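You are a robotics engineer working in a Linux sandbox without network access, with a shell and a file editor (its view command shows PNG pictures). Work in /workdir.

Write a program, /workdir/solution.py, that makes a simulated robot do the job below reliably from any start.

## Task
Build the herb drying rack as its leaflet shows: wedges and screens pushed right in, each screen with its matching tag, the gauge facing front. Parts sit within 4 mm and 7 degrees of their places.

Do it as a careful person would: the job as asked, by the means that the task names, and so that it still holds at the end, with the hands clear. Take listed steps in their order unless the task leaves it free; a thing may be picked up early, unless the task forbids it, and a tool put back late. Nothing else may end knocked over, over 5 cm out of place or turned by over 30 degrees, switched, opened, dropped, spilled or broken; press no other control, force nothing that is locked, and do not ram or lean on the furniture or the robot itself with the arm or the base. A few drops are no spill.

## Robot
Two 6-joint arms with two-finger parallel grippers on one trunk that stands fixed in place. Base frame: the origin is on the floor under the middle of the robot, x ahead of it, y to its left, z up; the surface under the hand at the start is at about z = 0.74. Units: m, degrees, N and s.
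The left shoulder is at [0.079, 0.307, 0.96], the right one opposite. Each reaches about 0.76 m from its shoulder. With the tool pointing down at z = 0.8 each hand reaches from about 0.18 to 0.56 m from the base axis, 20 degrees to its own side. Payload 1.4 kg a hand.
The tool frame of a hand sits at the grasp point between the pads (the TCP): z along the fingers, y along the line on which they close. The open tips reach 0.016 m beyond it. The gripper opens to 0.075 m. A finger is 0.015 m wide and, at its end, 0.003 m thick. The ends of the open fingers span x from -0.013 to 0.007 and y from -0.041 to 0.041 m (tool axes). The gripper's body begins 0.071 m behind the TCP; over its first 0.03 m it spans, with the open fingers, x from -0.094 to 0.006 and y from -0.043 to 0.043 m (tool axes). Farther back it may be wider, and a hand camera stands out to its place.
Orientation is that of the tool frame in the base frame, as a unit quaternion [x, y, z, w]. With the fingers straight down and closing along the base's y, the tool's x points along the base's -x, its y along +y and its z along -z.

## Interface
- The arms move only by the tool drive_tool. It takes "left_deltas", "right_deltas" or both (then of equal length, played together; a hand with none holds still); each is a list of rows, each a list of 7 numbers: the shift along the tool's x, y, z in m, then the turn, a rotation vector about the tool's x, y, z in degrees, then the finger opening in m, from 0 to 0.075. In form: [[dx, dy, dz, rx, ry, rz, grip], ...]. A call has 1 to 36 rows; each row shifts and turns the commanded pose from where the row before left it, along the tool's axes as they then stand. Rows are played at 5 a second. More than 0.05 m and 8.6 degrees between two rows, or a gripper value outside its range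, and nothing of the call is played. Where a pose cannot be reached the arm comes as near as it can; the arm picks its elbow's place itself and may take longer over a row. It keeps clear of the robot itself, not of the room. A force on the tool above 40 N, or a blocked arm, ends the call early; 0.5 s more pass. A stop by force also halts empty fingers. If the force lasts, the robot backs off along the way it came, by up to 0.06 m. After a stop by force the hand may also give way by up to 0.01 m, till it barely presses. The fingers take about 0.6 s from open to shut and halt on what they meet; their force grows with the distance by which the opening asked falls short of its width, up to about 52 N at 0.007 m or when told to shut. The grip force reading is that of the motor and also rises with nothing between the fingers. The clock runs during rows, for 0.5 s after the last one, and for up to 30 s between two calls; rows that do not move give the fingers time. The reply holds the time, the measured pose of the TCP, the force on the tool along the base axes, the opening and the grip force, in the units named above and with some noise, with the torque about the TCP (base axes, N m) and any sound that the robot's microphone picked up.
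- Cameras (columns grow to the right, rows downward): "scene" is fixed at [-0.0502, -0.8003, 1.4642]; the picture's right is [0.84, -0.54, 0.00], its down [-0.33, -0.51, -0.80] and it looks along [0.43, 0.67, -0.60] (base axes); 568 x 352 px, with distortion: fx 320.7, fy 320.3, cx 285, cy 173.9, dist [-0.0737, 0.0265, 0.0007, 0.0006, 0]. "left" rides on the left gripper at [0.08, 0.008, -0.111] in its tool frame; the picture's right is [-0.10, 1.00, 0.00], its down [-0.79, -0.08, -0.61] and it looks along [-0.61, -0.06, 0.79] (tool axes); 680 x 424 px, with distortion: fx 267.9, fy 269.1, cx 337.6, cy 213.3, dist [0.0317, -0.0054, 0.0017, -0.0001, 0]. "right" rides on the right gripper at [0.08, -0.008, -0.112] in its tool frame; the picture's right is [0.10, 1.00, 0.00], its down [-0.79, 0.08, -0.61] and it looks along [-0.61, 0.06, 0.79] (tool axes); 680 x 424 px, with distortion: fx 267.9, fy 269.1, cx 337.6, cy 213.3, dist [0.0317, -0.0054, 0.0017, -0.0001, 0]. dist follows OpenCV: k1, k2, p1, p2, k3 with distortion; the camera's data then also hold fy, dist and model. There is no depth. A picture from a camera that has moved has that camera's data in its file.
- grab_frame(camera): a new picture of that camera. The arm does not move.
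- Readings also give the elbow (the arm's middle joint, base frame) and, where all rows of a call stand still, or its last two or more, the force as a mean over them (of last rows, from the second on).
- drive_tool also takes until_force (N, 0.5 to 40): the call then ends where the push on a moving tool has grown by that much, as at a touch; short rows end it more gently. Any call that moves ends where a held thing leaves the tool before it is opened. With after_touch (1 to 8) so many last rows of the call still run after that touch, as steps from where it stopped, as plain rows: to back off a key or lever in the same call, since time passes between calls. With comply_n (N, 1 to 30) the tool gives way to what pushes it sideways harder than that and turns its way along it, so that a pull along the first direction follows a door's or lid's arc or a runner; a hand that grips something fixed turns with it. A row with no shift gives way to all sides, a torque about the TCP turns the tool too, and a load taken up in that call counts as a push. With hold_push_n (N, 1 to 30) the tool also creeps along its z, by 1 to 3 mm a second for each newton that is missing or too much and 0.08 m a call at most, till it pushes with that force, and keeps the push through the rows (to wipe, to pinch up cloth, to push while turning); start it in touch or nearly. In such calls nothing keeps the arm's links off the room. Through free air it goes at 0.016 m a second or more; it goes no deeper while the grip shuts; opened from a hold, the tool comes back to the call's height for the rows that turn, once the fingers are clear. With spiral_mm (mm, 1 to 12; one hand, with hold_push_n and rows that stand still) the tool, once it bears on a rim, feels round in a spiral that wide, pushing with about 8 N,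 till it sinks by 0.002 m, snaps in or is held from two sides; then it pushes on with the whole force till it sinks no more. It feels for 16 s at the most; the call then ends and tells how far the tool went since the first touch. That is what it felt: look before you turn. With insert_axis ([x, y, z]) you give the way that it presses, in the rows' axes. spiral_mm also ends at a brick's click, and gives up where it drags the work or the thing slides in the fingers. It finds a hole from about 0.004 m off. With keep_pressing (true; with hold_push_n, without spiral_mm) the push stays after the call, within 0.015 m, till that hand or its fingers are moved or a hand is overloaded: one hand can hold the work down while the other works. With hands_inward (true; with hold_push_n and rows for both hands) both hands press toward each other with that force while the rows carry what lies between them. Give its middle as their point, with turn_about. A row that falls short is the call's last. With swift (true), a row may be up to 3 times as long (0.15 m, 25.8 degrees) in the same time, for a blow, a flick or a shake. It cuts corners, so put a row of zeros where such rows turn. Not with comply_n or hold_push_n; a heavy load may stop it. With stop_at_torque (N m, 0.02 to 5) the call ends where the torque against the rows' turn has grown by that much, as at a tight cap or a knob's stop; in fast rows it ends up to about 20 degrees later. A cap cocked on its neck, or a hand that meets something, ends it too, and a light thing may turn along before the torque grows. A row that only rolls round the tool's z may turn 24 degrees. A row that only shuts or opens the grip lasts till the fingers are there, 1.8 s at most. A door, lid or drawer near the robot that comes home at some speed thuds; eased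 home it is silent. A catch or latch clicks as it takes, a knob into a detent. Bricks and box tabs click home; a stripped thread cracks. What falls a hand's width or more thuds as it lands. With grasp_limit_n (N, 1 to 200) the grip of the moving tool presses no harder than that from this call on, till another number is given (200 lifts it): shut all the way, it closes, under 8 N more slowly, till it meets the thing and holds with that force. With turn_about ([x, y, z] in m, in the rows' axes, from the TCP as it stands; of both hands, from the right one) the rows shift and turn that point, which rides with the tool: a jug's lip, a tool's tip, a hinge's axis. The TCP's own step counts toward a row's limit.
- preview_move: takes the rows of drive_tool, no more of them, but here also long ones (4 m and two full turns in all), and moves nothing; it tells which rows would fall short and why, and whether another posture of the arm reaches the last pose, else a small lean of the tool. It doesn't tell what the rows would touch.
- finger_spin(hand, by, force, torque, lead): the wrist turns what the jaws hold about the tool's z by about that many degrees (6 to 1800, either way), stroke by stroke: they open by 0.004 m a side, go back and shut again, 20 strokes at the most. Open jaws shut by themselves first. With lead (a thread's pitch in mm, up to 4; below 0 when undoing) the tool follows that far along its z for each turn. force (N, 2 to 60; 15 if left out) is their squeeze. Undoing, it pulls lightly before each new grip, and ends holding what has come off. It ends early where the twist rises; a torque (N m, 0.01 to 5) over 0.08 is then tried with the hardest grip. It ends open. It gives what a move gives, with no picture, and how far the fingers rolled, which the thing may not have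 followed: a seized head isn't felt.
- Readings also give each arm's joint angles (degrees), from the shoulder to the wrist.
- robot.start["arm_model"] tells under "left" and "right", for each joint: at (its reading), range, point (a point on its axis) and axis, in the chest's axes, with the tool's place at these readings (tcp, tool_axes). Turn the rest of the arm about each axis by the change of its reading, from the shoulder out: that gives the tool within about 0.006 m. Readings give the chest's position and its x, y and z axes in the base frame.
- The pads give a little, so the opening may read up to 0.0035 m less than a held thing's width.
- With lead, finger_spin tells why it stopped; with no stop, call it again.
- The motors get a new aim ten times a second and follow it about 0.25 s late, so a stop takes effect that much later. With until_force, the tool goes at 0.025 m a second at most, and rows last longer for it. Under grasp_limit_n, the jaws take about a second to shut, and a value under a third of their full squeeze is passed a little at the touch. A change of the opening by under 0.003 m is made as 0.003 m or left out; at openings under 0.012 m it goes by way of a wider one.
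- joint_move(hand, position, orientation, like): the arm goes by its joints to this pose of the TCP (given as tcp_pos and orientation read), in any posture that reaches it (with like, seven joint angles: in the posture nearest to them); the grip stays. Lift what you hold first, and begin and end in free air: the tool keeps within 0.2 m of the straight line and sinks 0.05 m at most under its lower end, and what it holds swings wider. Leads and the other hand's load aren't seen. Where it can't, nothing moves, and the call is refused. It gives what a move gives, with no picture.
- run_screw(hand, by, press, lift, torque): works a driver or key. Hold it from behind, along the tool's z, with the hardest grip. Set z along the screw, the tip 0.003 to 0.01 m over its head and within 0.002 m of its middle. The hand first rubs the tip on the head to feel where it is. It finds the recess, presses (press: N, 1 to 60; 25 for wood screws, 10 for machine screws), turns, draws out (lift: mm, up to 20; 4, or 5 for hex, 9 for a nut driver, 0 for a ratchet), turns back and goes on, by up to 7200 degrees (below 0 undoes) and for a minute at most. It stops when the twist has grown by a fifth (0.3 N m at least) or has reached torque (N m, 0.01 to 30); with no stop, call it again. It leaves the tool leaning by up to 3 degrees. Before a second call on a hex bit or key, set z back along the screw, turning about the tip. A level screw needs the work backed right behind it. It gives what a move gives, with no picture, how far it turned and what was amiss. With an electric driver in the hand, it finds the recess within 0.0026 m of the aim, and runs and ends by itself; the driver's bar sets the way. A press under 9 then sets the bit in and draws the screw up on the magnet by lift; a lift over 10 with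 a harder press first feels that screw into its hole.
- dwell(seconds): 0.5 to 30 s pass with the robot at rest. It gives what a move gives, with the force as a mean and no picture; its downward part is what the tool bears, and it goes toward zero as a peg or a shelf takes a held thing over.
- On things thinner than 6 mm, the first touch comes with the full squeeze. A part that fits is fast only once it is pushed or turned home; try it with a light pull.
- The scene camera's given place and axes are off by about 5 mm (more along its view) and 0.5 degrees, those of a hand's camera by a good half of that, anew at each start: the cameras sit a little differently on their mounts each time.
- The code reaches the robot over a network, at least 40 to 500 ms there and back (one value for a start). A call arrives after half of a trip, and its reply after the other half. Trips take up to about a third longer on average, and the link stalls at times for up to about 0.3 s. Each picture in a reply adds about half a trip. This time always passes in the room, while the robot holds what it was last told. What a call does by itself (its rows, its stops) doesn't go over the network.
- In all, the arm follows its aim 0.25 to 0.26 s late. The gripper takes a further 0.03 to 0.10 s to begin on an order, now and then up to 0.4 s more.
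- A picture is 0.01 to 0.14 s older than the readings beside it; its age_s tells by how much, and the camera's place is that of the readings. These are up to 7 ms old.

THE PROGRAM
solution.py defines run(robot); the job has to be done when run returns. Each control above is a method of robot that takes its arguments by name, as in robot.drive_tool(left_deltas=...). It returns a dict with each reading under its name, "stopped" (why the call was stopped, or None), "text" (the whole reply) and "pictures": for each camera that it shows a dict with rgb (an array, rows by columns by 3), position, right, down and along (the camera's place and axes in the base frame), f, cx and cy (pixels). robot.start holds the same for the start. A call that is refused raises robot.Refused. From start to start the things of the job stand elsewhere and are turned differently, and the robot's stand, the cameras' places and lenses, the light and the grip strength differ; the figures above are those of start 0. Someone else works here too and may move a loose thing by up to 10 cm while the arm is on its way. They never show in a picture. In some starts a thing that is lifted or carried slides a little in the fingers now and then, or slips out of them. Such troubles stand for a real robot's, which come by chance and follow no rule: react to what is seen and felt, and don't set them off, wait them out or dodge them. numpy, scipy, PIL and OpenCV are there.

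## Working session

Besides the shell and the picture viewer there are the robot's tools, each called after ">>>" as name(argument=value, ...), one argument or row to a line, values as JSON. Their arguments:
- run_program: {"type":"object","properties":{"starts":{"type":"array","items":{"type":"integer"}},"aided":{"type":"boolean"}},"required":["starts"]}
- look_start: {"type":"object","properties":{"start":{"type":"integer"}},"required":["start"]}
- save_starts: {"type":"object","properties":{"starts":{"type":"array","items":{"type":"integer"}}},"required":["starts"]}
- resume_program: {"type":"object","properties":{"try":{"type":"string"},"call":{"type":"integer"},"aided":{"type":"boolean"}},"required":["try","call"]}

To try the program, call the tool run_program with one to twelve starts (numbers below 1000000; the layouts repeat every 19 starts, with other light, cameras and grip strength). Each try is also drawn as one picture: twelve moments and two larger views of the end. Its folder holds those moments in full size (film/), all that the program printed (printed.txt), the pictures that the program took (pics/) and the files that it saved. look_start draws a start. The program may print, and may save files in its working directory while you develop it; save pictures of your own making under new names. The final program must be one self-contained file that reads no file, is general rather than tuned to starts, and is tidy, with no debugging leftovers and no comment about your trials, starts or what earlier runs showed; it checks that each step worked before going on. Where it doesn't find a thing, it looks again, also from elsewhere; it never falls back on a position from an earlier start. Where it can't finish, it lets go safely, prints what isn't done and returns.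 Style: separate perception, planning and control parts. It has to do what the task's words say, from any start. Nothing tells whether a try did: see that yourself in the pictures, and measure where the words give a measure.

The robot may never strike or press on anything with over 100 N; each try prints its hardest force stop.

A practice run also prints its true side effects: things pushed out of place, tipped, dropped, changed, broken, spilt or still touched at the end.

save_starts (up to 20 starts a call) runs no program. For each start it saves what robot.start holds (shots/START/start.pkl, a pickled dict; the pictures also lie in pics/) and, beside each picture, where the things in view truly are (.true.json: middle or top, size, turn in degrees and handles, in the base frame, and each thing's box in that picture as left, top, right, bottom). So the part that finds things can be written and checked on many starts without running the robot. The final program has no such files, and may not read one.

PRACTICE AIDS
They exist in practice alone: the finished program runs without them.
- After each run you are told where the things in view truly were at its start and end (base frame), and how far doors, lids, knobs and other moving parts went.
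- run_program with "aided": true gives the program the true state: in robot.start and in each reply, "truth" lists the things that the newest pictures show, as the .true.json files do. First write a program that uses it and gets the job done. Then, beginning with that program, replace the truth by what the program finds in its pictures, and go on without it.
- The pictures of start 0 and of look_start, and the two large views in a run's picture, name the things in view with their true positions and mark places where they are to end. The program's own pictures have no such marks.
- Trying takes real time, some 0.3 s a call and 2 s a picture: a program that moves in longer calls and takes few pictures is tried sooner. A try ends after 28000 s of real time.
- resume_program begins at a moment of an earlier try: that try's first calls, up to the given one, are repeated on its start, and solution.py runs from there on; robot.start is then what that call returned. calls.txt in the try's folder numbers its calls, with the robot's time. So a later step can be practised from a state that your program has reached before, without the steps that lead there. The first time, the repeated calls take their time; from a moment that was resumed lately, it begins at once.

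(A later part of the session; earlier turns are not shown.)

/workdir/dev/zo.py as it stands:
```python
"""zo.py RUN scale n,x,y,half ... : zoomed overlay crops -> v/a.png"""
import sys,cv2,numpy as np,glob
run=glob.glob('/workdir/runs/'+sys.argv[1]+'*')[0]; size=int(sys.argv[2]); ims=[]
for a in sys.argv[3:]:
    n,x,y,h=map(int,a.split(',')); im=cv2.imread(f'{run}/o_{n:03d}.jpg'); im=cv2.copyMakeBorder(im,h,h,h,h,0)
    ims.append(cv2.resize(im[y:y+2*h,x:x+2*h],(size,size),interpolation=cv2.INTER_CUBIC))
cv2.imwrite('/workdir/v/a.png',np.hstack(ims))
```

```bash
cd /workdir && for r in 028_start0 035_start3 035_start6; do ls -l --time-style=+%T runs/$r/pics/*.png | awk '{print $6}' | sort | sed -n '1p;$p' | tr '\n' ' '; ls -l --time-style=+%T runs/$r/*.pkl | awk '{print $6}' | sort | sed -n '1p;$p' | tr '\n' ' '; tail -1 runs/$r/calls.txt; done; tail -2 runs/035_start3/log.txt; python3 dev/zo.py 035_start2 330 80,510,380,110 83,510,380,110 108,510,380,110 152,510,380,110; cp v/a.png v/b.png; python3 dev/zo.py 035_start6 330 81,510,380,110 108,510,380,110 111,510,380,110 119,510,380,110; python3 -c "
import cv2,numpy as np; cv2.imwrite('v/a.png',np.vstack([cv2.imread('v/b.png'),cv2.imread('v/a.png')]))"
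```

```text
00:00:00 00:00:00 22:53:09 23:13:16 532 1365.2 s grab_frame
00:00:00 00:00:00 00:52:59 01:50:30 783 2010.8 s drive_tool
00:00:00 00:00:00 00:52:59 01:34:19 600 1334.2 s grab_frame
  332 c783  MEM 725
  332 c783  {'plan_path': (170, 33), 'picture': (193, 9), 'fuse': (191, 156), 'find_board': (1, 3), 'ranked_views': (115, 63), 'scan': (2, 8), 'lying_places': (21, 9), 'examine': (9, 15), 'find': (9, 21), 'choose': (19, 47), 'take': (18, 33), 'observe': (14, 37), 'seek': (14, 1), 'advance': (15, 1), 'insert': (15, 78), 'next_move': (89, 305), 'sits_right': (69, 131), 'hand_over': (1, 2), 'park': (13, 5), 'squeeze_home': (2, 2), 'set_down': (1, 1), 'recover': (5, 0), 'search': (1, 6), 'locate': (1, 6), 'push_home': (2, 5)}
```

View /workdir/v/a.png

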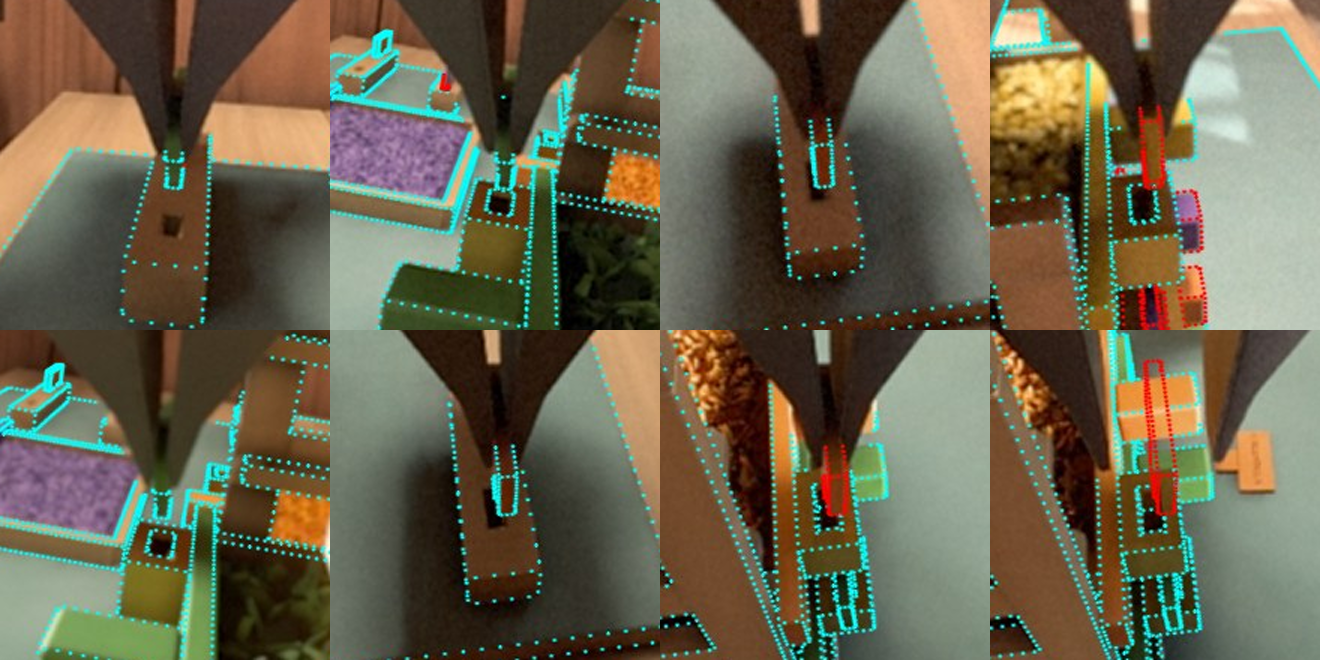

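```bash
cd /workdir && cat > lb <<'E'
#!/bin/bash
# brief log: lb RUN [from call] [to call]
d=$(ls -d /workdir/runs/$1* | head -1); grep -a "==== \|plan \|!!\|SEATED\|ERR\|UNMATCHED\|STOPPED\|TEXT\|DRIFT\|Trace\|Error\|path \|search\|stir\|FAILED" $d/log.txt | awk -v a=${2:-0} -v b=${3:-99999} '{c=substr($2,2)+0} c>=a&&c<=b' | cut -c7-230 | sed 's/trim \[[^]]*\] //; s/ f \[[^]]*\]//; s/  */ /g; s/ nominal.*//; s/ short 0//; s/Setback the//' | sed -E '/plan /s/\.[0-9]([ |)])/\1/g' | cut -c1-150
E
./lb 035_start1 119 615 | grep -v "SEATED.*frame"
```

```text
c133 SEATED top bar off (0.0 0.8 -0.0|0.4 -0.1 0.1)
c133 ==== STEP right wedge
c133 plan wedge r13 c0.70 (-127 -412 24|-22 -25 0) > (69 -43 244|0 -25 0) short 19
c133 plan wedge r13 c1.16 (-183 -356 6|-123 5 0) > (63 -43 238|-1 -85 1) short 19
c142 ERR wedge [-3. 0.3 0.5] tilt 1/1
c161 SEATED right wedge off (-20.8 0.5 0.5|0.3 0.3 1.4)
c161 plan squeeze wedge r48 c0.90 (70 -56 246|-0 -19 0) > (70 -64 246|-0 -20 -0)
c202 SEATED right wedge off (-0.9 0.3 0.1|-0.9 1.0 1.1)
c202 ==== STEP left wedge
c202 plan wedge r13 c2.83 (-187 -363 4|-123 35 0) > (-149 -101 25|75 -55 -0)
c205 ERR wedge [-2.6 1.9 0. ] tilt 90/90
c221 plan wedge l13 c0.80 (-144 -81 21|-105 -45 -0) > (64 43 242|0 -45 -0) short 19
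c261 SEATED left wedge off (-20.5 0.0 -0.0|-0.1 -1.7 -2.0)
c261 plan squeeze wedge r48 c1.08 (68 64 246|1 -25 -2) > (70 66 245|-0 -24 -0)
c307 SEATED left wedge off (-1.3 -1.2 0.9|0.9 1.0 -0.8)
c307 ==== STEP nettle screen
c307 plan nettle screen r14 c1.11 (-132 -205 22|0 -15 0) > (-20 0 70|0 -15 -0) short 25
c311 TEXT right hand out of reach, approached as far as the arm can: row 5 (row 5: the arm would meet the robot's body; short by 0.004 m and 0.0 degre
c311 settle FAILED err [0. 0. 0.] 
c312 !!  right arm was stopped: out of reach
c318 plan nettle screen r14 c1.42 (-132 -204 22|0 -14 -0) > (-20 0 70|-0 -15 -0) short 25
c321 TEXT right hand out of reach, approached as far as the arm can: row 5 (row 5: the arm would meet the robot's body; short by 0.004 m and 0.0 degre
c321 settle FAILED err [0. 0. 0.] 
c322 !!  right arm was stopped: out of reach
c328 plan nettle screen r14 c1.54 (-132 -204 22|0 -14 -0) > (-20 0 70|-0 -15 -0) short 25
c332 TEXT right hand out of reach, approached as far as the arm can: row 5 (row 5: the arm would meet the robot's body; short by 0.004 m and 0.0 degre
c332 settle FAILED err [0. 0. 0.] 
c333 !!  right arm was stopped: out of reach
c339 plan nettle screen r14 c1.84 (-132 -205 22|0 -14 -0) > (-20 0 70|-0 -15 -0) short 25
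c342 TEXT right hand out of reach, approached as far as the arm can: row 5 (row 5: the arm would meet the robot's body; short by 0.004 m and 0.0 degre
c342 settle FAILED err [0. 0. 0.] 
c343 !!  right arm was stopped: out of reach
c349 plan nettle screen r14 c1.94 (-134 -205 21|0 0 -0) > (-120 -51 21|-66 -0 0)
c364 plan nettle screen l14 c0.54 (-123 -47 21|-66 -24 -0) > (-2 0 69|0 -25 -0)
c396 SEATED nettle screen off (-2.2 -0.2 -0.1|0.1 0.2 0.1)
c396 ==== STEP nettle tag
c396 plan nettle tag r4 c1.95 (-115 315 33|90 -39 0) > (5 25 80|94 -39 -6)
c420 stir err [-2.6 -1.5 -2.2] rem 6.8/12 side [-2.9 -2.1 -0. -2.8 -2.1 -0.2]
c428 SEATED nettle tag off (0.5 -0.2 0.7|-0.4 1.2 0.5)
c428 ==== STEP calendula screen
c428 plan calendula screen l14 c0.58 (23 205 20|0 -40 0) > (0 -0 106|0 -40 -0)
c456 SEATED calendula screen off (-1.5 -0.3 -0.2|-0.0 -0.1 -0.1)
c456 ==== STEP calendula tag
c456 plan calendula tag l4 c1.67 (-115 387 36|-89 -9 -0) > (6 35 121|-91 -10 5)
c483 SEATED calendula tag off (-0.2 1.5 0.5|-3.7 5.8 -0.2)
c483 plan push calendula tag r36 c0.96 (-0 47 114|-3 -64 -0) > (-2 44 113|0 -70 -0)
c491 ERR calen [0.6 0.5 0.1] tilt 5/0
c499 SEATED calendula tag off (1.1 -0.3 0.3|0.3 -1.0 0.5)
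c499 ==== STEP lavender screen
c499 plan lavender screen r14 c1.80 (-142 205 22|0 -15 -0) > (-29 0 146|0 -14 -0) short 25
c532 SEATED lavender screen off (-17.0 2.2 0.0|-0.1 0.1 -0.0)
c532 plan push lavender screen l14 c0.18 (-14 2 131|0 -74 -0) > (2 0 131|0 -75 -0)
c533 DRIFT right [ 8.5 1.8 -10.1] aim [-46.8 11.7 -20.8 78. 9.7 -25.5] is [-45.8 12.8 -19.8 76.8 9.9 -25. ] (310.1 -553.0 1077.0|160.6 23.1 -179.2)
c550 SEATED lavender screen off (-0.8 2.2 0.0|0.2 0.1 -0.1)
c550 ==== STEP lavender tag
c550 plan lavender tag l4 c1.44 (-45 327 35|-90 -20 -0) > (10 40 159|-90 -20 -0)
c561 path right 5s NONE
c574 stir err [ 0.4 -1.7 3.5] rem 12.4/12 side [ 0.9 -1.5 0. 1. -1.5 -0.1]
c575 stir err [ 1. -1.6 3.2] rem 12.2/12 side [ 1.3 -1.6 0. 1.3 -1.6 -0.1]
c584 settle FAILED err [ 4.8 -5.2 5.5] rem 24.5/12 side [ 5.5 -5.8 0. 5.5 -5.8 -0.2]
c585 !!  left hand doesn't get to its place
c588 SEATED lavender screen off (-1.4 2.3 0.0|0.2 0.0 0.1)
c588 plan push lavender screen l14 c0.18 (0 3 131|0 -74 0) > (2 1 131|0 -74 -0)
c608 SEATED lavender screen off (-1.0 1.0 0.1|0.2 -0.0 0.1)
c608 plan lavender tag l4 c0.00 (-32 1 140|-1 -75 1) > (9 39 159|-89 -19 0)
c611 ERR laven [180.2 5.5 166.8] tilt 0/107
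c612 ERR laven [180.2 5.5 166.8] tilt 0/107
c612 !!  lavender tag isn't seen in the hand
c615 SEATED lavender screen off (-0.7 1.1 0.2|0.3 -0.0 -0.0)
c615 plan lavender tag l4 c0.00 (9 37 183|-89 -19 0) > (9 39 159|-89 -19 0)
```

```bash
cd /workdir; ls; wc -l src/*; cat src/78_build.py
```

```text
build.py
db
dev
lb
lg
pics
runs
shots
solution.py
src
start0
tab.py
tab.txt
v
    27 src/00_head.py
   142 src/10_geometry.py
   268 src/20_shapes.py
   114 src/25_parts.py
   155 src/30_arm.py
   170 src/40_estimate.py
   266 src/42_picture.py
   393 src/44_world.py
   139 src/46_find.py
   221 src/50_space.py
   406 src/52_grips.py
    79 src/54_views.py
   210 src/60_control.py
   144 src/70_scout.py
   216 src/74_handle.py
   156 src/78_build.py
  3106 total
# ==================================================================================================
# Task: the steps of the leaflet
# ==================================================================================================

MOST_MOVES = 30             # for one step, counting looks and moves that fail
MOST_ROUNDS = 4
NEAR_ENOUGH, STRAIGHT_ENOUGH = 2.5 * MM, 6 * DEG


class Builder:
    """Goes through the steps, checks each, and deals with setbacks."""

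    def __init__(self, rig):
        self.rig, self.world, self.scout = rig, rig.world, Scout(rig)
        self.handler = Handler(self.scout)
        self.attempts, self.troubled = 0, False

    def locate(self, part, seat):
        """Finds a part that has gone missing; if that was at its seat, it may have fallen into it."""
        world, depth = self.world, part.kind.depth
        if part.lost_at is not None and gap_between(part.pose, seat_pose(world, seat))[0] < depth + 2 * HOVER:
            last_pose, part.seat = part.pose, seat
            short = np.clip(misfit(world, part)[0], 0, depth) * (part.kind.way[2] == 0)
            assume_seated(world, part, seat, short, 5 * MM)
            part.known = True
            if self.scout.inspect(part, 2):
                return
            world.estimate.reset(part, None, last_pose, LYING_ASKEW)
            world.lose(part)
        self.scout.search(part)

    def choose(self, seat):
        """The part to use for a seat and its next transfer, or None for the transfer."""
        loose = [part for part in self.world.parts if part.kind is seat.kind and part.seat is None]
        plans = [(part, plan_transfer(self.world, part, seat)) for part in [part for part in loose if part.held] or loose]
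        return min(plans, key=lambda plan: plan[1].cost if plan[1] else np.inf)

    def attempt(self, seat, action, part, transfer):
        if transfer is None:
            raise Setback(f"no way was found to handle the {part.name}")
        self.attempts += 1
        try:
            action(part, transfer)
        except Setback:
            seat.failed_grips += (transfer.grip,)
            for holder in seat.holders:
                holder.done = False
            raise

    def sits_right(self, part):
        """Looks at a part in its seat with an open mind about how far it is in.  Once the frames are
        joined, their leaning is judged, and put right, at the wedges."""
        world = self.world
        world.doubt_seating(part, 2 * MM)
        if not self.scout.inspect(part):
            world.lose(part)
            raise Setback(f"the {part.name} isn't seen in its seat")
        short, distance, angle = misfit(world, part)
        if part.kind.clamp:
            distance = max(distance, length(sway_at(world, part.seat)))
        elif world.held_by(part):
            distance = abs(short)
        return distance < NEAR_ENOUGH and angle < STRAIGHT_ENOUGH

    def put_right(self, part):
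        askew = misfit(self.world, part)[2] >= STRAIGHT_ENOUGH
        transfer = plan_push(self.world, part) if askew or not part.kind.clamp else None
        if transfer is None and part.kind.clamp:
            self.attempt(part.seat, self.handler.squeeze_home, part, plan_squeeze(self.world, part))
        else:
            self.attempt(part.seat, self.handler.push_home, part, transfer)

    def next_move(self):
        """Does whatever comes next for the first step that isn't done."""
        seat = next(seat for seat in self.world.seats if not seat.done)
        part, missing = seat.part, [part for part in self.world.parts if part.kind is seat.kind and not part.known]
        if part is None and missing:
            self.locate(missing[0], seat)
        elif part is None:
            self.attempt(seat, self.handler.move, *self.choose(seat))
        elif self.sits_right(part):
            seat.done = True
        else:
            self.put_right(part)

    def recover(self):
        """After a setback, finds out what the hands still hold, and opens those that hold nothing to go on with."""
        world, rig = self.world, self.rig
        rig.pause()
        for arm in world.arms:
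            part = world.load_of(arm)
            if part is not None and part.seat is not None:
                assume_seated(world, part, part.seat, max(misfit(world, part)[0], 0.0), 2 * MM)
            elif part is not None and not self.handler.holds(part):
                world.lose(part)
            if world.load_of(arm) is None and rig.orders[arm].opening == 0:
                rig.relax(arm)
                rig.set_fingers(arm, arm.opening + SPARE_OPENING + 2 * MM)
                rig.park(arm, NO_POSTURES)

    def persist(self, action, finished, most_moves=MOST_MOVES):
        """Repeats an action, whatever its setbacks, till something is finished; returns whether it is."""
        for _ in range(most_moves):
            if finished():
                break
            try:
                if self.troubled:
                    self.recover()
                action()
                self.troubled = False
            except Setback as setback:
                print(f"Setback: {setback}")
                self.troubled = True
        return finished()

    def go_through_steps(self):
        """Sees to the steps in their order, going back to any that comes into doubt; returns whether all are done."""
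        seats = self.world.seats
        for seat in seats:
            seat.done = False
        return all(self.persist(self.next_move, lambda: all(seat.done for seat in seats[:index + 1])) for index in range(len(seats)))

    def build(self):
        """Builds the rack, and then goes over it till a whole round finds nothing to put right."""
        if self.persist(self.scout.survey, lambda: not self.world.searching, 4):
            for _ in range(MOST_ROUNDS):
                attempts = self.attempts
                if not self.go_through_steps() or self.attempts == attempts:
                    break

    def clear_hand(self, arm):
        part = self.world.load_of(arm)
        if part is not None:
            station = plan_setting_aside(self.world, part)
            if station is None:
                raise Setback(f"there is no place for the {part.name}")
            self.handler.set_down(part, station)
        self.rig.park(arm, NO_POSTURES)

    def clear_hands(self):
        """Puts down what is still held, and raises the hands away from the work."""
        waiting = list(self.world.arms)

        def clear_next():
            waiting.reverse()
            self.clear_hand(waiting[-1])
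            waiting.pop()

        return self.persist(clear_next, lambda: not waiting, 8)


def run(robot):
    builder = Builder(Rig(robot, World(robot.start)))
    builder.build()
    undone = [seat.name for seat in builder.world.seats if not seat.done] + ["clearing the hands"] * (not builder.clear_hands())
    print("Not done, or not seen to be right: " + ", ".join(undone) if undone else "The rack is built.")
```

```bash
cd /workdir; cat src/74_handle.py
```

```text
# ==================================================================================================
# Task: taking, carrying and fitting parts
# ==================================================================================================

FINGERTIPS = np.array([[0, 0, 10]]) * MM
NUDGED = spread((1.2, 1.2, 0.2), (0.2, 0.2, 1.5))
SHAKEN = spread(0.2, 0.15)
SEEKING_FORCE, SEATING_FORCE = 0.8, 3.0     # newtons
SQUEEZES = (5, 8, 11, 15, 19, 24, 30, 38, NO_FORCE_LIMIT)
ENTERED = 3 * MM                            # a part that is this far past the mouth has found its way in
AT_THE_END = 1.5 * MM


def grip_spread(part):
    return LIGHT_GRIP if part.shape.small else FRESH_GRIP


class Handler:
    """Moves single parts."""

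    def __init__(self, scout):
        self.scout, self.rig, self.world = scout, scout.rig, scout.world

    def reach(self, part, transfer):
        """Brings the open fingers round a part."""
        arm, rig, opening = transfer.arm, self.rig, transfer.grip.width + SPARE_OPENING
        postures, in_part = arm.joints_for(transfer.source.tool_poses(transfer.grip)), invert(part.pose) @ transfer.source.pose
        rig.set_fingers(arm, min(rig.orders[arm].opening, opening))
        rig.travel(arm, postures[0], postures)
        rig.set_fingers(arm, opening)
        self.world.estimate.loosen(part, SHAKEN if part.parent else NUDGED, make_pose(part.centre))
        if not self.scout.sees(arm, part) and part.parent is None:
            self.world.lose(part)
            raise Setback(f"the {part.name} isn't where it was")
        rig.settle(arm, part.pose @ in_part @ transfer.grip.tool, FINGERTIPS, 1 * MM)

    def grasp(self, part, transfer):
        arm, grip = transfer.arm, transfer.grip
        self.reach(part, transfer)
        self.rig.shut_fingers(arm)
        if not -4 * MM < arm.opening - grip.width < 2 * MM or arm.opening < grip.width / 3:
            raise Setback(f"the fingers did not close on the {part.name}")
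        error = pose_twist(invert(arm.pose @ PAD) @ part.pose @ grip.tool @ PAD) * (1, 0, 1, 0, 1, 0)
        self.world.estimate.reset(part, arm, PAD @ twist_pose(error) @ invert(grip.tool @ PAD), grip_spread(part), arm.pose @ PAD)
        part.grip = grip

    def take(self, part, transfer):
        self.grasp(part, transfer)
        self.rig.settle(transfer.arm, shifted(transfer.arm.pose, transfer.source.out), FINGERTIPS, 4 * MM)
        self.check_grip(part)

    @staticmethod
    def holds(part):
        width = part.grip.width
        return part.held and part.parent.opening > max(width - 4 * MM, width / 3)

    def check_grip(self, part):
        """Measures how a part sits in the fingers, in which it may have slid."""
        self.world.estimate.loosen(part, 0.5 * grip_spread(part), part.parent.pose @ PAD)
        if not (self.holds(part) and any(self.scout.sees(part.parent, part) for _ in range(2))):
            raise Setback(f"the {part.name} isn't seen in the hand")

    def check_way(self, part, station):
        if not workable(self.world, part, station):
            raise Setback(f"the {part.name} has shifted in the fingers")

    def carry(self, part, station):
        """Brings a held part to the free end of a station; returns the postures to be taken there."""
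        self.check_way(part, station)
        postures = part.parent.joints_for(station.tool_poses(present_grip(part)[0]))
        self.rig.travel(part.parent, postures[-1], postures)
        return postures

    def observe(self, course, postures):
        """Has the free hand's camera look at a part's tips and at what they go into."""
        world, part, eyes = self.world, course.part, []
        other, tips = world.other_arm(part.parent), transform(part.pose, course.tips)
        for holder in course.holders:
            world.estimate.loosen(holder, SHAKEN, holder.pose)
        world.touch_rack()
        while len(eyes) < 3:
            world.doubt_depth(part)
            question = np.vstack([point_rows(tips) @ world.estimate.relative_jacobian(part, holder) for holder in course.holders])
            worth = measuring_worth(world, {part, *course.holders, world.base}, question)
            self.scout.take_view({other: Space(world, other, other_joints=postures)}, tips.mean(0), (0.13, 0.22), worth, shunned=eyes)
            if self.scout.sees(other, part):
                return
            eyes.append(other.camera.pose[:3, 3])

    def remaining(self, course):
        """How far a part still has to go; a sideways push may have moved the seat, so that takes a look."""
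        if course.sideways:
            self.world.touch_rack()
            self.scout.look(self.world.other_arm(course.part.parent))
        return course.remaining()

    def seek(self, course, aside):
        """Tries to get a part's tips into the mouth of its seat, aiming a little aside."""
        arm, rig, push = course.part.parent, self.rig, course.push(SEEKING_FORCE)
        aside = aside - (aside @ course.way) * course.way
        rig.settle(arm, shifted(course.tool(course.mouth + 2 * MM), aside), course.held_tips(), 0.8 * MM, course.way)
        for radius in (0, 2.5 * MM, 5 * MM):
            inside = shifted(course.tool(course.mouth - ENTERED), aside + course.give() * course.way)
            if radius:
                rig.stir(arm, inside, push, radius)
            else:
                rig.glide(arm, inside, push, step=1.5 * MM, rows=6)
            if self.remaining(course) < course.mouth - ENTERED:
                return True
        return False

    def back_out(self, course):
        self.rig.settle(course.part.parent, course.tool(course.mouth + HOVER), course.held_tips(), 3 * MM)

    def enter(self, course, postures):
        part = course.part
        for doubt in np.array([0, 0.5, 1]) * MM:
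            self.check_grip(part)
            self.observe(course, postures)
            self.check_way(part, course.station)
            if self.seek(course, self.world.rng.normal(0, doubt, 3)):
                return
            self.back_out(course)
        raise Setback(f"the {part.name} does not go in")

    def advance(self, course):
        """Takes a part that has entered as near to the end of its course as it will go."""
        arm, rig, force = course.part.parent, self.rig, SEEKING_FORCE
        while force < SEATING_FORCE + 3 and course.remaining() > AT_THE_END:
            before, push = course.remaining(), course.push(min(force, SEATING_FORCE))
            distance = max(before - 25 * MM, 0.0)
            rig.glide(arm, course.tool(distance), push, step=3 * MM, rows=3)
            if self.remaining(course) > distance + max(AT_THE_END, (before - distance) / 2):
                force += 1
                rig.stir(arm, course.tool(max(course.remaining() - 5 * MM, 0.0)), push, 3 * MM)
        if not course.short:
            rig.glide(arm, course.tool(0.0), course.push(SEATING_FORCE), rows=4)

    def withdraw(self, arm, opening, distance):
        self.rig.set_fingers(arm, opening)
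        self.rig.glide(arm, arm.pose @ make_pose(-distance * Z))
        self.world.touch_rack()

    def leave_in_seat(self, course):
        part, arm, short = course.part, course.part.parent, course.short + course.remaining()
        self.rig.relax(arm)
        assume_seated(self.world, part, course.seat, max(short, 0.0), 1 * MM)
        self.withdraw(arm, arm.opening + SPARE_OPENING, part.grip.approach)
        self.scout.look(arm)

    def insert(self, part, station):
        postures = self.carry(part, station)
        course = Course(self.world, part, station)
        self.enter(course, postures)
        self.advance(course)
        if course.remaining() > course.mouth / 3:
            self.back_out(course)
            raise Setback(f"the {part.name} is stuck on its way in")
        self.leave_in_seat(course)

    def set_down(self, part, station):
        arm, rig = part.parent, self.rig
        self.carry(part, station)
        self.check_grip(part)
        corners = transform(part.value, part.shape.corners)
        rig.settle(arm, shifted(station.pose, 3 * MM * Z) @ invert(part.value), corners, 1 * MM)
        rig.glide(arm, station.pose @ invert(part.value), (corners.mean(0), -SEEKING_FORCE * Z), rows=4)
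        rig.relax(arm)
        self.world.estimate.reset(part, None, shifted(station.pose, (part.pose - station.pose)[:3, 3] * (1, 1, 0)), NUDGED)
        self.withdraw(arm, arm.opening + SPARE_OPENING, part.grip.approach)
        if not self.scout.sees(arm, part):
            self.world.lose(part)

    def hand_over(self, part, onward):
        giver, approach = part.parent, part.grip.approach
        self.carry(part, onward.source)
        self.check_grip(part)
        self.grasp(part, replace(onward, source=replace(onward.source, pose=part.pose)))
        self.rig.relax(giver)
        self.withdraw(giver, giver.opening + SPARE_OPENING, approach)
        self.check_grip(part)

    def move(self, part, transfer):
        """Makes a transfer, and those after it, till the part is let go."""
        if not part.held:
            self.take(part, transfer)
        while transfer.target.in_air:
            transfer = transfer.onward
            self.hand_over(part, transfer)
        (self.insert if transfer.target.seat else self.set_down)(part, transfer.target)

    def push_home(self, part, transfer):
        self.grasp(part, transfer)
        self.check_grip(part)
        course = Course(self.world, part, transfer.target)
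        self.rig.glide(transfer.arm, course.tool(max(course.remaining(), 0.0)), rows=3)
        self.advance(course)
        self.leave_in_seat(course)

    def squeeze_home(self, part, transfer):
        """Closes the fingers on a wedge's head and the tenon that it goes through, and keeps the rack
        upright by them.  The force rises slowly, as a sudden one tips the wedge and jams it."""
        arm, rig = transfer.arm, self.rig
        self.reach(part, transfer)
        for force in SQUEEZES:
            rig.shut_fingers(arm, force)
            short = max(arm.opening - WEDGED_WIDTH, 0.0)
            assume_seated(self.world, part, part.seat, short, 1 * MM + short / 4)
            upright = transfer.target.pose @ make_pose(-short / 2 * part.kind.way) @ transfer.grip.tool
            rig.glide(arm, upright, (FINGERTIPS[0], -SEEKING_FORCE * Z))
        rig.shut_fingers(arm, SQUEEZES[1])
        rig.settle(arm, upright, FINGERTIPS, 1 * MM)
        rig.relax(arm)
        self.withdraw(arm, transfer.grip.width, transfer.grip.approach)
```

```bash
cd /workdir; cat src/52_grips.py
```

```text
# ==================================================================================================
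# Planning: grips, and the way of a part to its seat
# ==================================================================================================

SPARE_OPENING = 10 * MM     # by how much the fingers are wider than a part when they pass it
APPROACH = 24 * MM          # the straight last stretch of a hand's way to a grip
LIFT = 26 * MM
HOVER = 7 * MM              # how far from the mouth of its seat a part is brought
PAD_POINTS = np.array([(x, 0, z) for z in range(-8, 16, 2) for x in range(6, min(z, 15) - 19, -2)]) * MM
LEAST_ROOM, GOOD_ROOM = 2.5 * DEG, 12 * DEG
LEAST_GAP, GOOD_GAP = 0.7 * MM, 6 * MM
REGRIP_COST, HANDOVER_COST, CLASH_COST = 1.0, 1.6, 100.0
HANDS_APART = 20 * MM
FIRM_HOLD, WEAK_HOLD = 12, 2        # pad points on a part
NO_POSTURES = np.zeros((0, 6))


@dataclass
class Grips:
    """One grip or many: the tool's pose in the part's axes, the width held, the length of the straight
    approach, a cost, and the index of the arm."""
    tool: np.ndarray
    width: np.ndarray
    approach: np.ndarray
    cost: np.ndarray
    arm: np.ndarray

    def __len__(self):
        return len(self.cost)

    def __getitem__(self, chosen):
        return Grips(*(values[chosen] for values in vars(self).values()))

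    @staticmethod
    def joined(groups):
        return Grips(*map(np.concatenate, zip(*(vars(group).values() for group in groups))))


def pad_cover(shape, tool, width):
    """How many pad points of the finger with fewer lie on a shape."""
    return min((box_distance(transform(tool, PAD_POINTS + side * (width / 2 - 1.5 * MM) * Y), shape.boxes).min(1) < 0).sum()
               for side in (1, -1))


def pinch_grips(shape, pinch):
    """The grips on a pair of faces in which the hand is clear of the rest of the shape."""
    width, spots, solids = pinch.width * MM, np.array(pinch.spots, float), Solids([(np.eye(4), shape.boxes)])
    facing = np.array([make_pose(rotation=aligning(Y, side * pinch.normal)) for side in (1, -1)])
    turned = facing[:, None] @ turn(Y, np.arange(0, 360, 5) * DEG)
    tools = (make_pose(spots[:, :3] * MM)[:, None, None, None] @ turned[:, :, None] @ make_pose(-PAD_SPOTS)).reshape(-1, 4, 4)
    count = len(tools)
    grips = Grips(tools, np.full(count, width), np.full(count, APPROACH), np.repeat(spots[:, 3], count // len(spots)), np.zeros(count, int))

    def clear(opening, back, gap):
        points, radii = hand_spheres(opening)
        tools = grips.tool @ make_pose(np.multiply.outer(back, -Z))
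        return np.concatenate([solids.clearance(transform(chunk, points), radii, 2 * gap) > gap
                               for chunk in np.array_split(tools, 1 + len(tools) // 300)])

    for spare, back in ((4 * MM, 0), (SPARE_OPENING, 0), (SPARE_OPENING, APPROACH)):
        grips = grips[clear(width + spare, back, 1 * MM)]
    for _ in range(5):
        grips.approach += 15 * MM * ~clear(0.0, grips.approach, 7 * MM)
    covers = np.array([pad_cover(shape, tool, width) for tool in grips.tool])
    grips.cost += FIRM_HOLD / np.maximum(covers, 1) + grips.approach
    return grips[covers >= (WEAK_HOLD + 2 if pinch.by_tips else FIRM_HOLD)]


def present_grip(part):
    """A held part's grip as it has turned out, and how many pad points it has on the part."""
    grip = part.grip
    in_plane = pose_twist(invert(grip.tool @ PAD) @ invert(part.value) @ PAD) * (1, 0, 1, 0, 1, 0)
    cover = pad_cover(part.shape, grip.tool @ PAD @ twist_pose(in_plane) @ invert(PAD), grip.width)
    return replace(grip, tool=invert(part.value), cost=FIRM_HOLD / max(cover, 1)), cover


@cache
def kind_grips(kind):
    """All grips on a kind of part, for each of the arms."""
    grips = Grips.joined([pinch_grips(kind.shape, pinch) for pinch in kind.pinches])
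    return Grips.joined([grips, replace(grips, arm=grips.arm + 1)])


@dataclass(eq=False)
class Station:
    """A pose in which a part is taken or let go, the shift from there to free air, and the level of
    the ground.  At a seat, `short` is how far the part then still has to be pushed, and `attitude` how
    it is turned from the seat's axes; in the air, it goes from hand to hand."""
    pose: np.ndarray
    out: np.ndarray
    cost: float = 0.0
    floor: float = TABLE_LEVEL
    seat: Seat = None
    short: float = 0.0
    attitude: np.ndarray = None
    in_air: bool = False

    def tool_poses(self, grips):
        """For each grip, the tool's poses from the approach with open fingers to free air with the part."""
        there, back = self.pose @ grips.tool, np.multiply.outer(grips.approach, -Z)
        return np.stack([there @ make_pose(back), there @ make_pose(back / 2), there,
                         shifted(there, self.out / 3), shifted(there, self.out)], -3)


@dataclass
class Transfer:
    """One move of a part in one grip; `cost` counts the onward moves to its seat as well."""
    arm: Arm
    grip: Grips
    source: Station
    target: Station
    cost: float
    onward: object = None


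def seat_pose(world, seat):
    """Where a seat is, going by the parts that hold it."""
    if not seat.holders:
        return world.base.pose @ seat.nominal
    poses = [holder.part.pose @ invert(holder.nominal) @ seat.nominal for holder in seat.holders]
    if len(poses) == 1:
        return poses[0]
    right, left = (place_of(pose, side * FRAME_OFFSET * MM * Y) for pose, side in zip(poses, (-1, 1)))
    rotation = blend(*poses, [0.5])[0, :3, :3]
    return make_pose((left + right) / 2, aligning(rotation[:, 1], unit(left - right)) @ rotation)


def sway_at(world, seat):
    """How far the leaning of the rack has shifted a seat."""
    return (seat_pose(world, seat) - world.base.pose @ seat.nominal)[:3, 3]


def misfit(world, part):
    """How far a part sticks out of its seat, and by what distance and angle it is off in all."""
    home, centre = seat_pose(world, part.seat), make_pose(part.shape.centre)
    return (place_of(home, part.shape.centre) - part.centre) @ home[:3, :3] @ part.kind.way, *gap_between(home @ centre, part.pose @ centre)


def assume_seated(world, part, seat, short, doubt):
    """Takes a part to be in a seat, and to stick out of it by about some distance."""
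    part.seat, seat.part, holder, way = seat, part, world.holders_of(seat)[0], part.kind.way
    play = spread(0.6 + np.abs(way) * doubt / MM, 1 + doubt / MM if part.shape.small else 0.35)
    world.estimate.reset(part, holder, invert(holder.pose) @ seat_pose(world, seat) @ make_pose(-short * way), play)


def seat_stations(world, seat):
    kind, pose = seat.kind, seat_pose(world, seat)
    return [Station(pose @ make_pose(kind.offset(short)) @ turn(Y, lean) @ symmetry,
                    pose[:3, :3] @ (kind.offset(kind.depth + HOVER) - kind.offset(short)),
                    0.4 * (short > 0) + 0.4 * (lean != 0), seat=seat, short=short, attitude=turn(Y, lean) @ symmetry)
            for short in kind.shortfalls for lean in kind.leans for symmetry in kind.symmetries]


def resting_stations(world, part, count=260):
    """Free places on the board, and ways to lie there, for a part that has to be gripped anew."""
    shape, ground, rng, tries = part.shape, Ground(world, part), world.rng, 20 * count
    ways = [(pose, steady) for pose, steady in shape.rests if pose[2, 2] > 0.99 or not part.kind.level]
    picks = rng.integers(len(ways), size=tries)
    rests, steadiness = (np.array(column)[picks] for column in zip(*ways))
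    places = rng.uniform(-1, 1, (tries, 3)) * (world.board.shape.bounds[0, 3:] - 20 * MM) * (1, 1, 0)
    poses = make_pose(places) @ turn(Z, rng.uniform(-np.pi, np.pi, tries)) @ rests
    outline = shape.probes + (25 if shape.small else 8) * MM * unit(shape.probes - shape.centre)
    footing = shape.mass_centre + 0.6 * (shape.corners - shape.mass_centre) + 10 * MM * unit(shape.corners - shape.mass_centre)
    free = (ground.under(transform(poses, outline)).max(1) < 1 * MM) & (ground.under(transform(poses, footing)).min(1) > -1 * MM)
    return [Station(pose, LIFT * Z, REGRIP_COST + (8 * DEG / steady) ** 2, 0.0)
            for pose, steady in zip(poses[free][:count], steadiness[free])]


def handover_stations(world, part, solids, count=200):
    """Poses in free air, between the arms, for a part to change hands in."""
    rng, shape = world.rng, part.shape
    turns = turn(Z, rng.uniform(-np.pi, np.pi, 3 * count))
    if not (part.kind.level and part.pose[2, 2] > 0.7):
        turns = turns @ turn(X, np.arccos(rng.uniform(-1, 1, 3 * count))) @ turns[::-1]
    places = rng.uniform((0.3, -0.12, 0.88), (0.5, 0.12, 1.1), (3 * count, 3))
    poses = world.robot.pose @ make_pose(places) @ turns @ make_pose(-shape.centre)
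    free = solids.clearance(transform(poses, shape.probes), np.zeros(len(shape.probes))) > 0.9 * AMPLE
    return [Station(pose, 0 * Z, HANDOVER_COST, in_air=True) for pose in poses[free][:count]]


def shortfall_cost(value, least, good):
    return np.where(value > least, 0.6 * np.clip((good - value) / (good - least), 0, 1) ** 2, np.inf)


def reach_costs(world, station, grips):
    """How awkward each grip is at a station, going by the joints and the ground alone."""
    costs = np.full(len(grips), np.inf)
    heights = (station.pose[2] @ grips.tool)
    lowest = (heights[:, :3] @ HAND_OUTLINE.T).min(1) + heights[:, 3] - np.abs(heights[:, 1]) * grips.width / 2
    for index, arm in enumerate(world.arms):
        chosen = (grips.arm == index) & (lowest > station.floor + LEAST_GAP)
        joints = solve_joints(invert(arm.parent.pose) @ station.tool_poses(grips[chosen])[:, ::2])
        costs[chosen] = shortfall_cost(joint_room(joints - arm.errors(arm.joints)).min(1), LEAST_ROOM, GOOD_ROOM)
    return costs


def gap_costs(spaces, station, grips):
    """How tight each grip is at a station; `spaces` has each arm's room without the part."""
    costs = np.zeros(len(grips))
    for index, width in set(zip(grips.arm, grips.width)):
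        chosen, space = (grips.arm == index) & (grips.width == width), spaces[index]
        joints = space.arm.joints_for(station.tool_poses(grips[chosen]))
        gaps = np.hstack([space.clearance(rows.reshape(-1, 6), opening, limit=GOOD_GAP).reshape(len(rows), -1)
                          for rows, opening in ((joints[:, :3], width + SPARE_OPENING), (joints[:, 3:], width))])
        costs[chosen] = shortfall_cost(gaps.min(1), LEAST_GAP, GOOD_GAP)
    return costs


def workable(world, part, station):
    """Whether a held part can be brought to a station as it sits in the fingers."""
    arm, (grip, cover) = part.parent, present_grip(part)
    joints, space = arm.joints_for(station.tool_poses(grip)), Space(world, arm, {part: None}, NO_POSTURES)
    gap = min(space.clearance(joints[:3], grip.width + SPARE_OPENING / 2).min(), space.clearance(joints[3:], grip.width).min())
    return gap > -1 * MM and joint_room(joints).min() > 0 and (cover >= WEAK_HOLD or station.seat is None)


def hand_clashes(grips):
    """For each pair of grips, a prohibitive cost unless two hands can have them at once."""
    centres, radii = transform(grips.tool, HAND_LUMPS[:, :3]), HAND_LUMPS[:, 3]
    gaps = np.array([sphere_gaps(centres, radii, own, radii) for own in centres])
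    return CLASH_COST * ((gaps < HANDS_APART) | (grips.arm[:, None] == grips.arm))


class Chains:
    """The ways of moving a part from the first of some stations to one at a seat, with changes of grip
    at the others.  costs has a row for each station and a column for each grip; clearances are added to
    it only as far as they come to matter."""

    def __init__(self, world, part, stations, grips):
        self.world, self.stations, self.grips = world, stations, grips
        self.spaces = [Space(world, arm, {part: None}, NO_POSTURES) for arm in world.arms]
        self.costs = np.array([reach_costs(world, station, grips) for station in stations])
        self.checked, self.clashes = np.zeros(self.costs.shape, bool), None

    def check(self, station, columns):
        fresh = columns[np.isfinite(self.costs[station, columns]) & ~self.checked[station, columns]]
        self.costs[station, fresh] += gap_costs(self.spaces, self.stations[station], self.grips[fresh])
        self.checked[station, fresh] = True

    def widen(self, stations):
        """Adds stations for changing grip, and keeps only a varied choice of the grips."""
        rng = self.world.rng
        chosen = set(rng.choice(len(self.grips), 250))
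        for station, costs in enumerate(self.costs):
            some = np.argsort(costs + self.grips.cost + rng.exponential(2, len(costs)))[:400 // len(self.costs) + 250]
            self.check(station, some)
            chosen.update(some[np.isfinite(costs[some])][:120])
        chosen = sorted(chosen)
        self.grips, self.stations = self.grips[chosen], self.stations + stations
        self.costs = np.vstack([self.costs[:, chosen], *(reach_costs(self.world, station, self.grips) for station in stations)])
        self.checked, self.clashes = np.pad(self.checked[:, chosen], ((0, len(stations)), (0, 0))), hand_clashes(self.grips)

    def _changes(self, arrived):
        """From the costs of arriving at each station with each grip: for each grip, the least cost of
        going on with it, and the station and the former grip for that."""
        columns = np.arange(len(self.grips))
        former, totals = np.zeros(arrived.shape, int), np.full(arrived.shape, np.inf)
        for row, station in enumerate(self.stations):
            givers = np.flatnonzero(arrived[row] < CLASH_COST)
            if row and station.seat is None and len(givers):
                options = arrived[row, givers, None] + (self.clashes[givers] if station.in_air else 0)
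                former[row], totals[row] = givers[options.argmin(0)], options.min(0) + self.costs[row]
        rows = totals.argmin(0)
        return totals[rows, columns] + self.grips.cost, (rows, former[rows, columns])

    def _cheapest(self, most_moves):
        """The cheapest moves, each as the indices of its two stations and its grip, and their cost."""
        extra, ends = np.array([[s.cost] for s in self.stations]), np.array([[s.seat is not None] for s in self.stations])
        holding, layers, chain, cost = self.costs[0] + self.grips.cost, [], [], CLASH_COST
        while True:
            arrived = holding + self.costs + extra
            target, grip = np.unravel_index(np.where(ends, arrived, np.inf).argmin(), arrived.shape)
            if ends[target] and arrived[target, grip] < cost:
                chain, cost = [], arrived[target, grip]
                for sources, former in reversed(layers):
                    chain.insert(0, (sources[grip], target, grip))
                    target, grip = sources[grip], former[grip]
                chain.insert(0, (0, target, grip))
            if len(layers) + 1 == most_moves:
                return chain, cost
            holding, layer = self._changes(arrived)
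            layers.append(layer)

    def _arms_clash(self, station, pair):
        spheres = []
        for grip in (self.grips[column] for column in pair):
            arm = self.world.arms[grip.arm]
            centres, radii = coarse_spheres(arm, arm.joints_for(station.tool_poses(grip)[:3]), grip.width + SPARE_OPENING)
            spheres += [centres.reshape(-1, 3), radii.ravel()]
        return sphere_gaps(*spheres) < HANDS_APART

    def _confirm(self, chain):
        """Checks what is still unchecked of a chain and of some like it; returns whether nothing was."""
        confirmed = True
        for source, target, grip in chain:
            pair = [source, target]
            for station in pair if not self.checked[pair, grip].all() else ():
                totals = np.where(self.checked[pair].all(0), np.inf, self.costs[pair].sum(0) + self.grips.cost)
                self.check(station, np.union1d(np.argsort(totals)[:24], grip))
                confirmed = False
        for (_, station, giver), (_, _, taker) in zip(chain, chain[1:]):
            if self.stations[station].in_air and self._arms_clash(self.stations[station], (giver, taker)):
                self.clashes[giver, taker], confirmed = CLASH_COST, False
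                self.costs[station] += 0.02
        return confirmed

    def best(self, most_moves, worst=CLASH_COST):
        """The first transfer of the best chain, or None if there is none below some cost."""
        for _ in range(150):
            chain, cost = self._cheapest(most_moves)
            if cost >= worst:
                break
            if self._confirm(chain):
                transfer = None
                for source, target, column in reversed(chain):
                    grip = self.grips[column]
                    transfer = Transfer(self.world.arms[grip.arm], grip, self.stations[source], self.stations[target], cost, transfer)
                return transfer
        return None


def shunning(grips, failed):
    """The grips, with those made dearer that are like some that have failed."""
    likeness = sum((gap_between(grip.tool, grips.tool)[1] < 12 * DEG) & (grips.arm == grip.arm) for grip in failed)
    return replace(grips, cost=grips.cost + 0.25 * likeness)


def plan_transfer(world, part, seat):
    """The next move of a part, held or not, on its best way to a seat, or None."""
    grips = shunning(kind_grips(part.kind), seat.failed_grips)
    if part.held:
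        grips = Grips.joined([replace(present_grip(part)[0], cost=np.float64(0))[None], grips])
    chains = Chains(world, part, [Station(part.pose, LIFT * Z), *seat_stations(world, seat)], grips)
    if part.held:
        chains.costs[0], chains.checked[:, 0] = np.inf, True
        chains.costs[:, 0] = [0.0] + [0.0 if workable(world, part, station) else np.inf for station in chains.stations[1:]]
    direct = chains.best(1)
    if direct is not None and direct.cost < REGRIP_COST + 0.7:
        return direct
    chains.widen(resting_stations(world, part) + handover_stations(world, part, chains.spaces[0].solids))
    return chains.best(3, direct.cost if direct else CLASH_COST) or direct


def plan_in_seat(world, part, kind, start, end, short=0.0):
    stations = [Station(start, 0 * Z), Station(end, (start - end)[:3, 3], seat=part.seat, short=short, attitude=np.eye(4))]
    return Chains(world, part, stations, shunning(kind_grips(kind), part.seat.failed_grips)).best(1)


def plan_push(world, part):
    """How a part that sits badly is set straight and, unless that takes a squeeze, pushed home; or None."""
    short = max(misfit(world, part)[0], 0.0) if part.kind.clamp else 0.0
    return plan_in_seat(world, part, part.kind, part.pose, seat_pose(world, part.seat) @ make_pose(-short * part.kind.way), short)


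def plan_squeeze(world, part):
    """How a part is squeezed home, so that the rack ends upright; or None."""
    start = seat_pose(world, part.seat) @ make_pose(-misfit(world, part)[0] / 2 * part.kind.way)
    return plan_in_seat(world, part, part.kind.clamp, start, world.base.pose @ part.seat.nominal)


def plan_setting_aside(world, part):
    """A station at which a held part can be let go: a resting place, or else one as low as may be."""
    resting = sorted(resting_stations(world, part), key=lambda station: station.cost)
    raised = (replace(station, pose=shifted(station.pose, height * Z)) for height in np.arange(0, 60, 15) * MM for station in resting)
    return next((station for station in raised if workable(world, part, station)), None)


class Course:
    """The straight way of a held part to a station at its seat, by the estimate as it stands.
    Distances are counted back from the station."""

    def __init__(self, world, part, station):
        self.world, self.part, self.station, self.seat, kind = world, part, station, station.seat, part.kind
        self.holders = world.holders_of(self.seat)
        self.short, self.mouth = station.short, kind.depth - station.short
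        self.tips = np.array(kind.tips) * MM

    @property
    def way(self):
        return seat_pose(self.world, self.seat)[:3, :3] @ self.part.kind.way

    def pose(self, distance):
        return seat_pose(self.world, self.seat) @ make_pose(self.part.kind.offset(distance + self.short)) @ self.station.attitude

    def tool(self, distance):
        return self.pose(distance) @ invert(self.part.value)

    @property
    def sideways(self):
        return abs(self.way[1]) > 0.7

    def give(self):
        """How far the seat may still sway away from a push."""
        return max(LARGEST_SWAY - sway_at(self.world, self.seat) @ self.way, 0.0) * self.sideways

    def held_tips(self):
        return transform(self.part.value, self.tips)

    def push(self, force):
        return self.held_tips().mean(0), force * self.way

    def remaining(self):
        """How far the hindmost tip still has to go."""
        return ((transform(self.pose(0), self.tips) - transform(self.part.pose, self.tips)) @ self.way).max()
```

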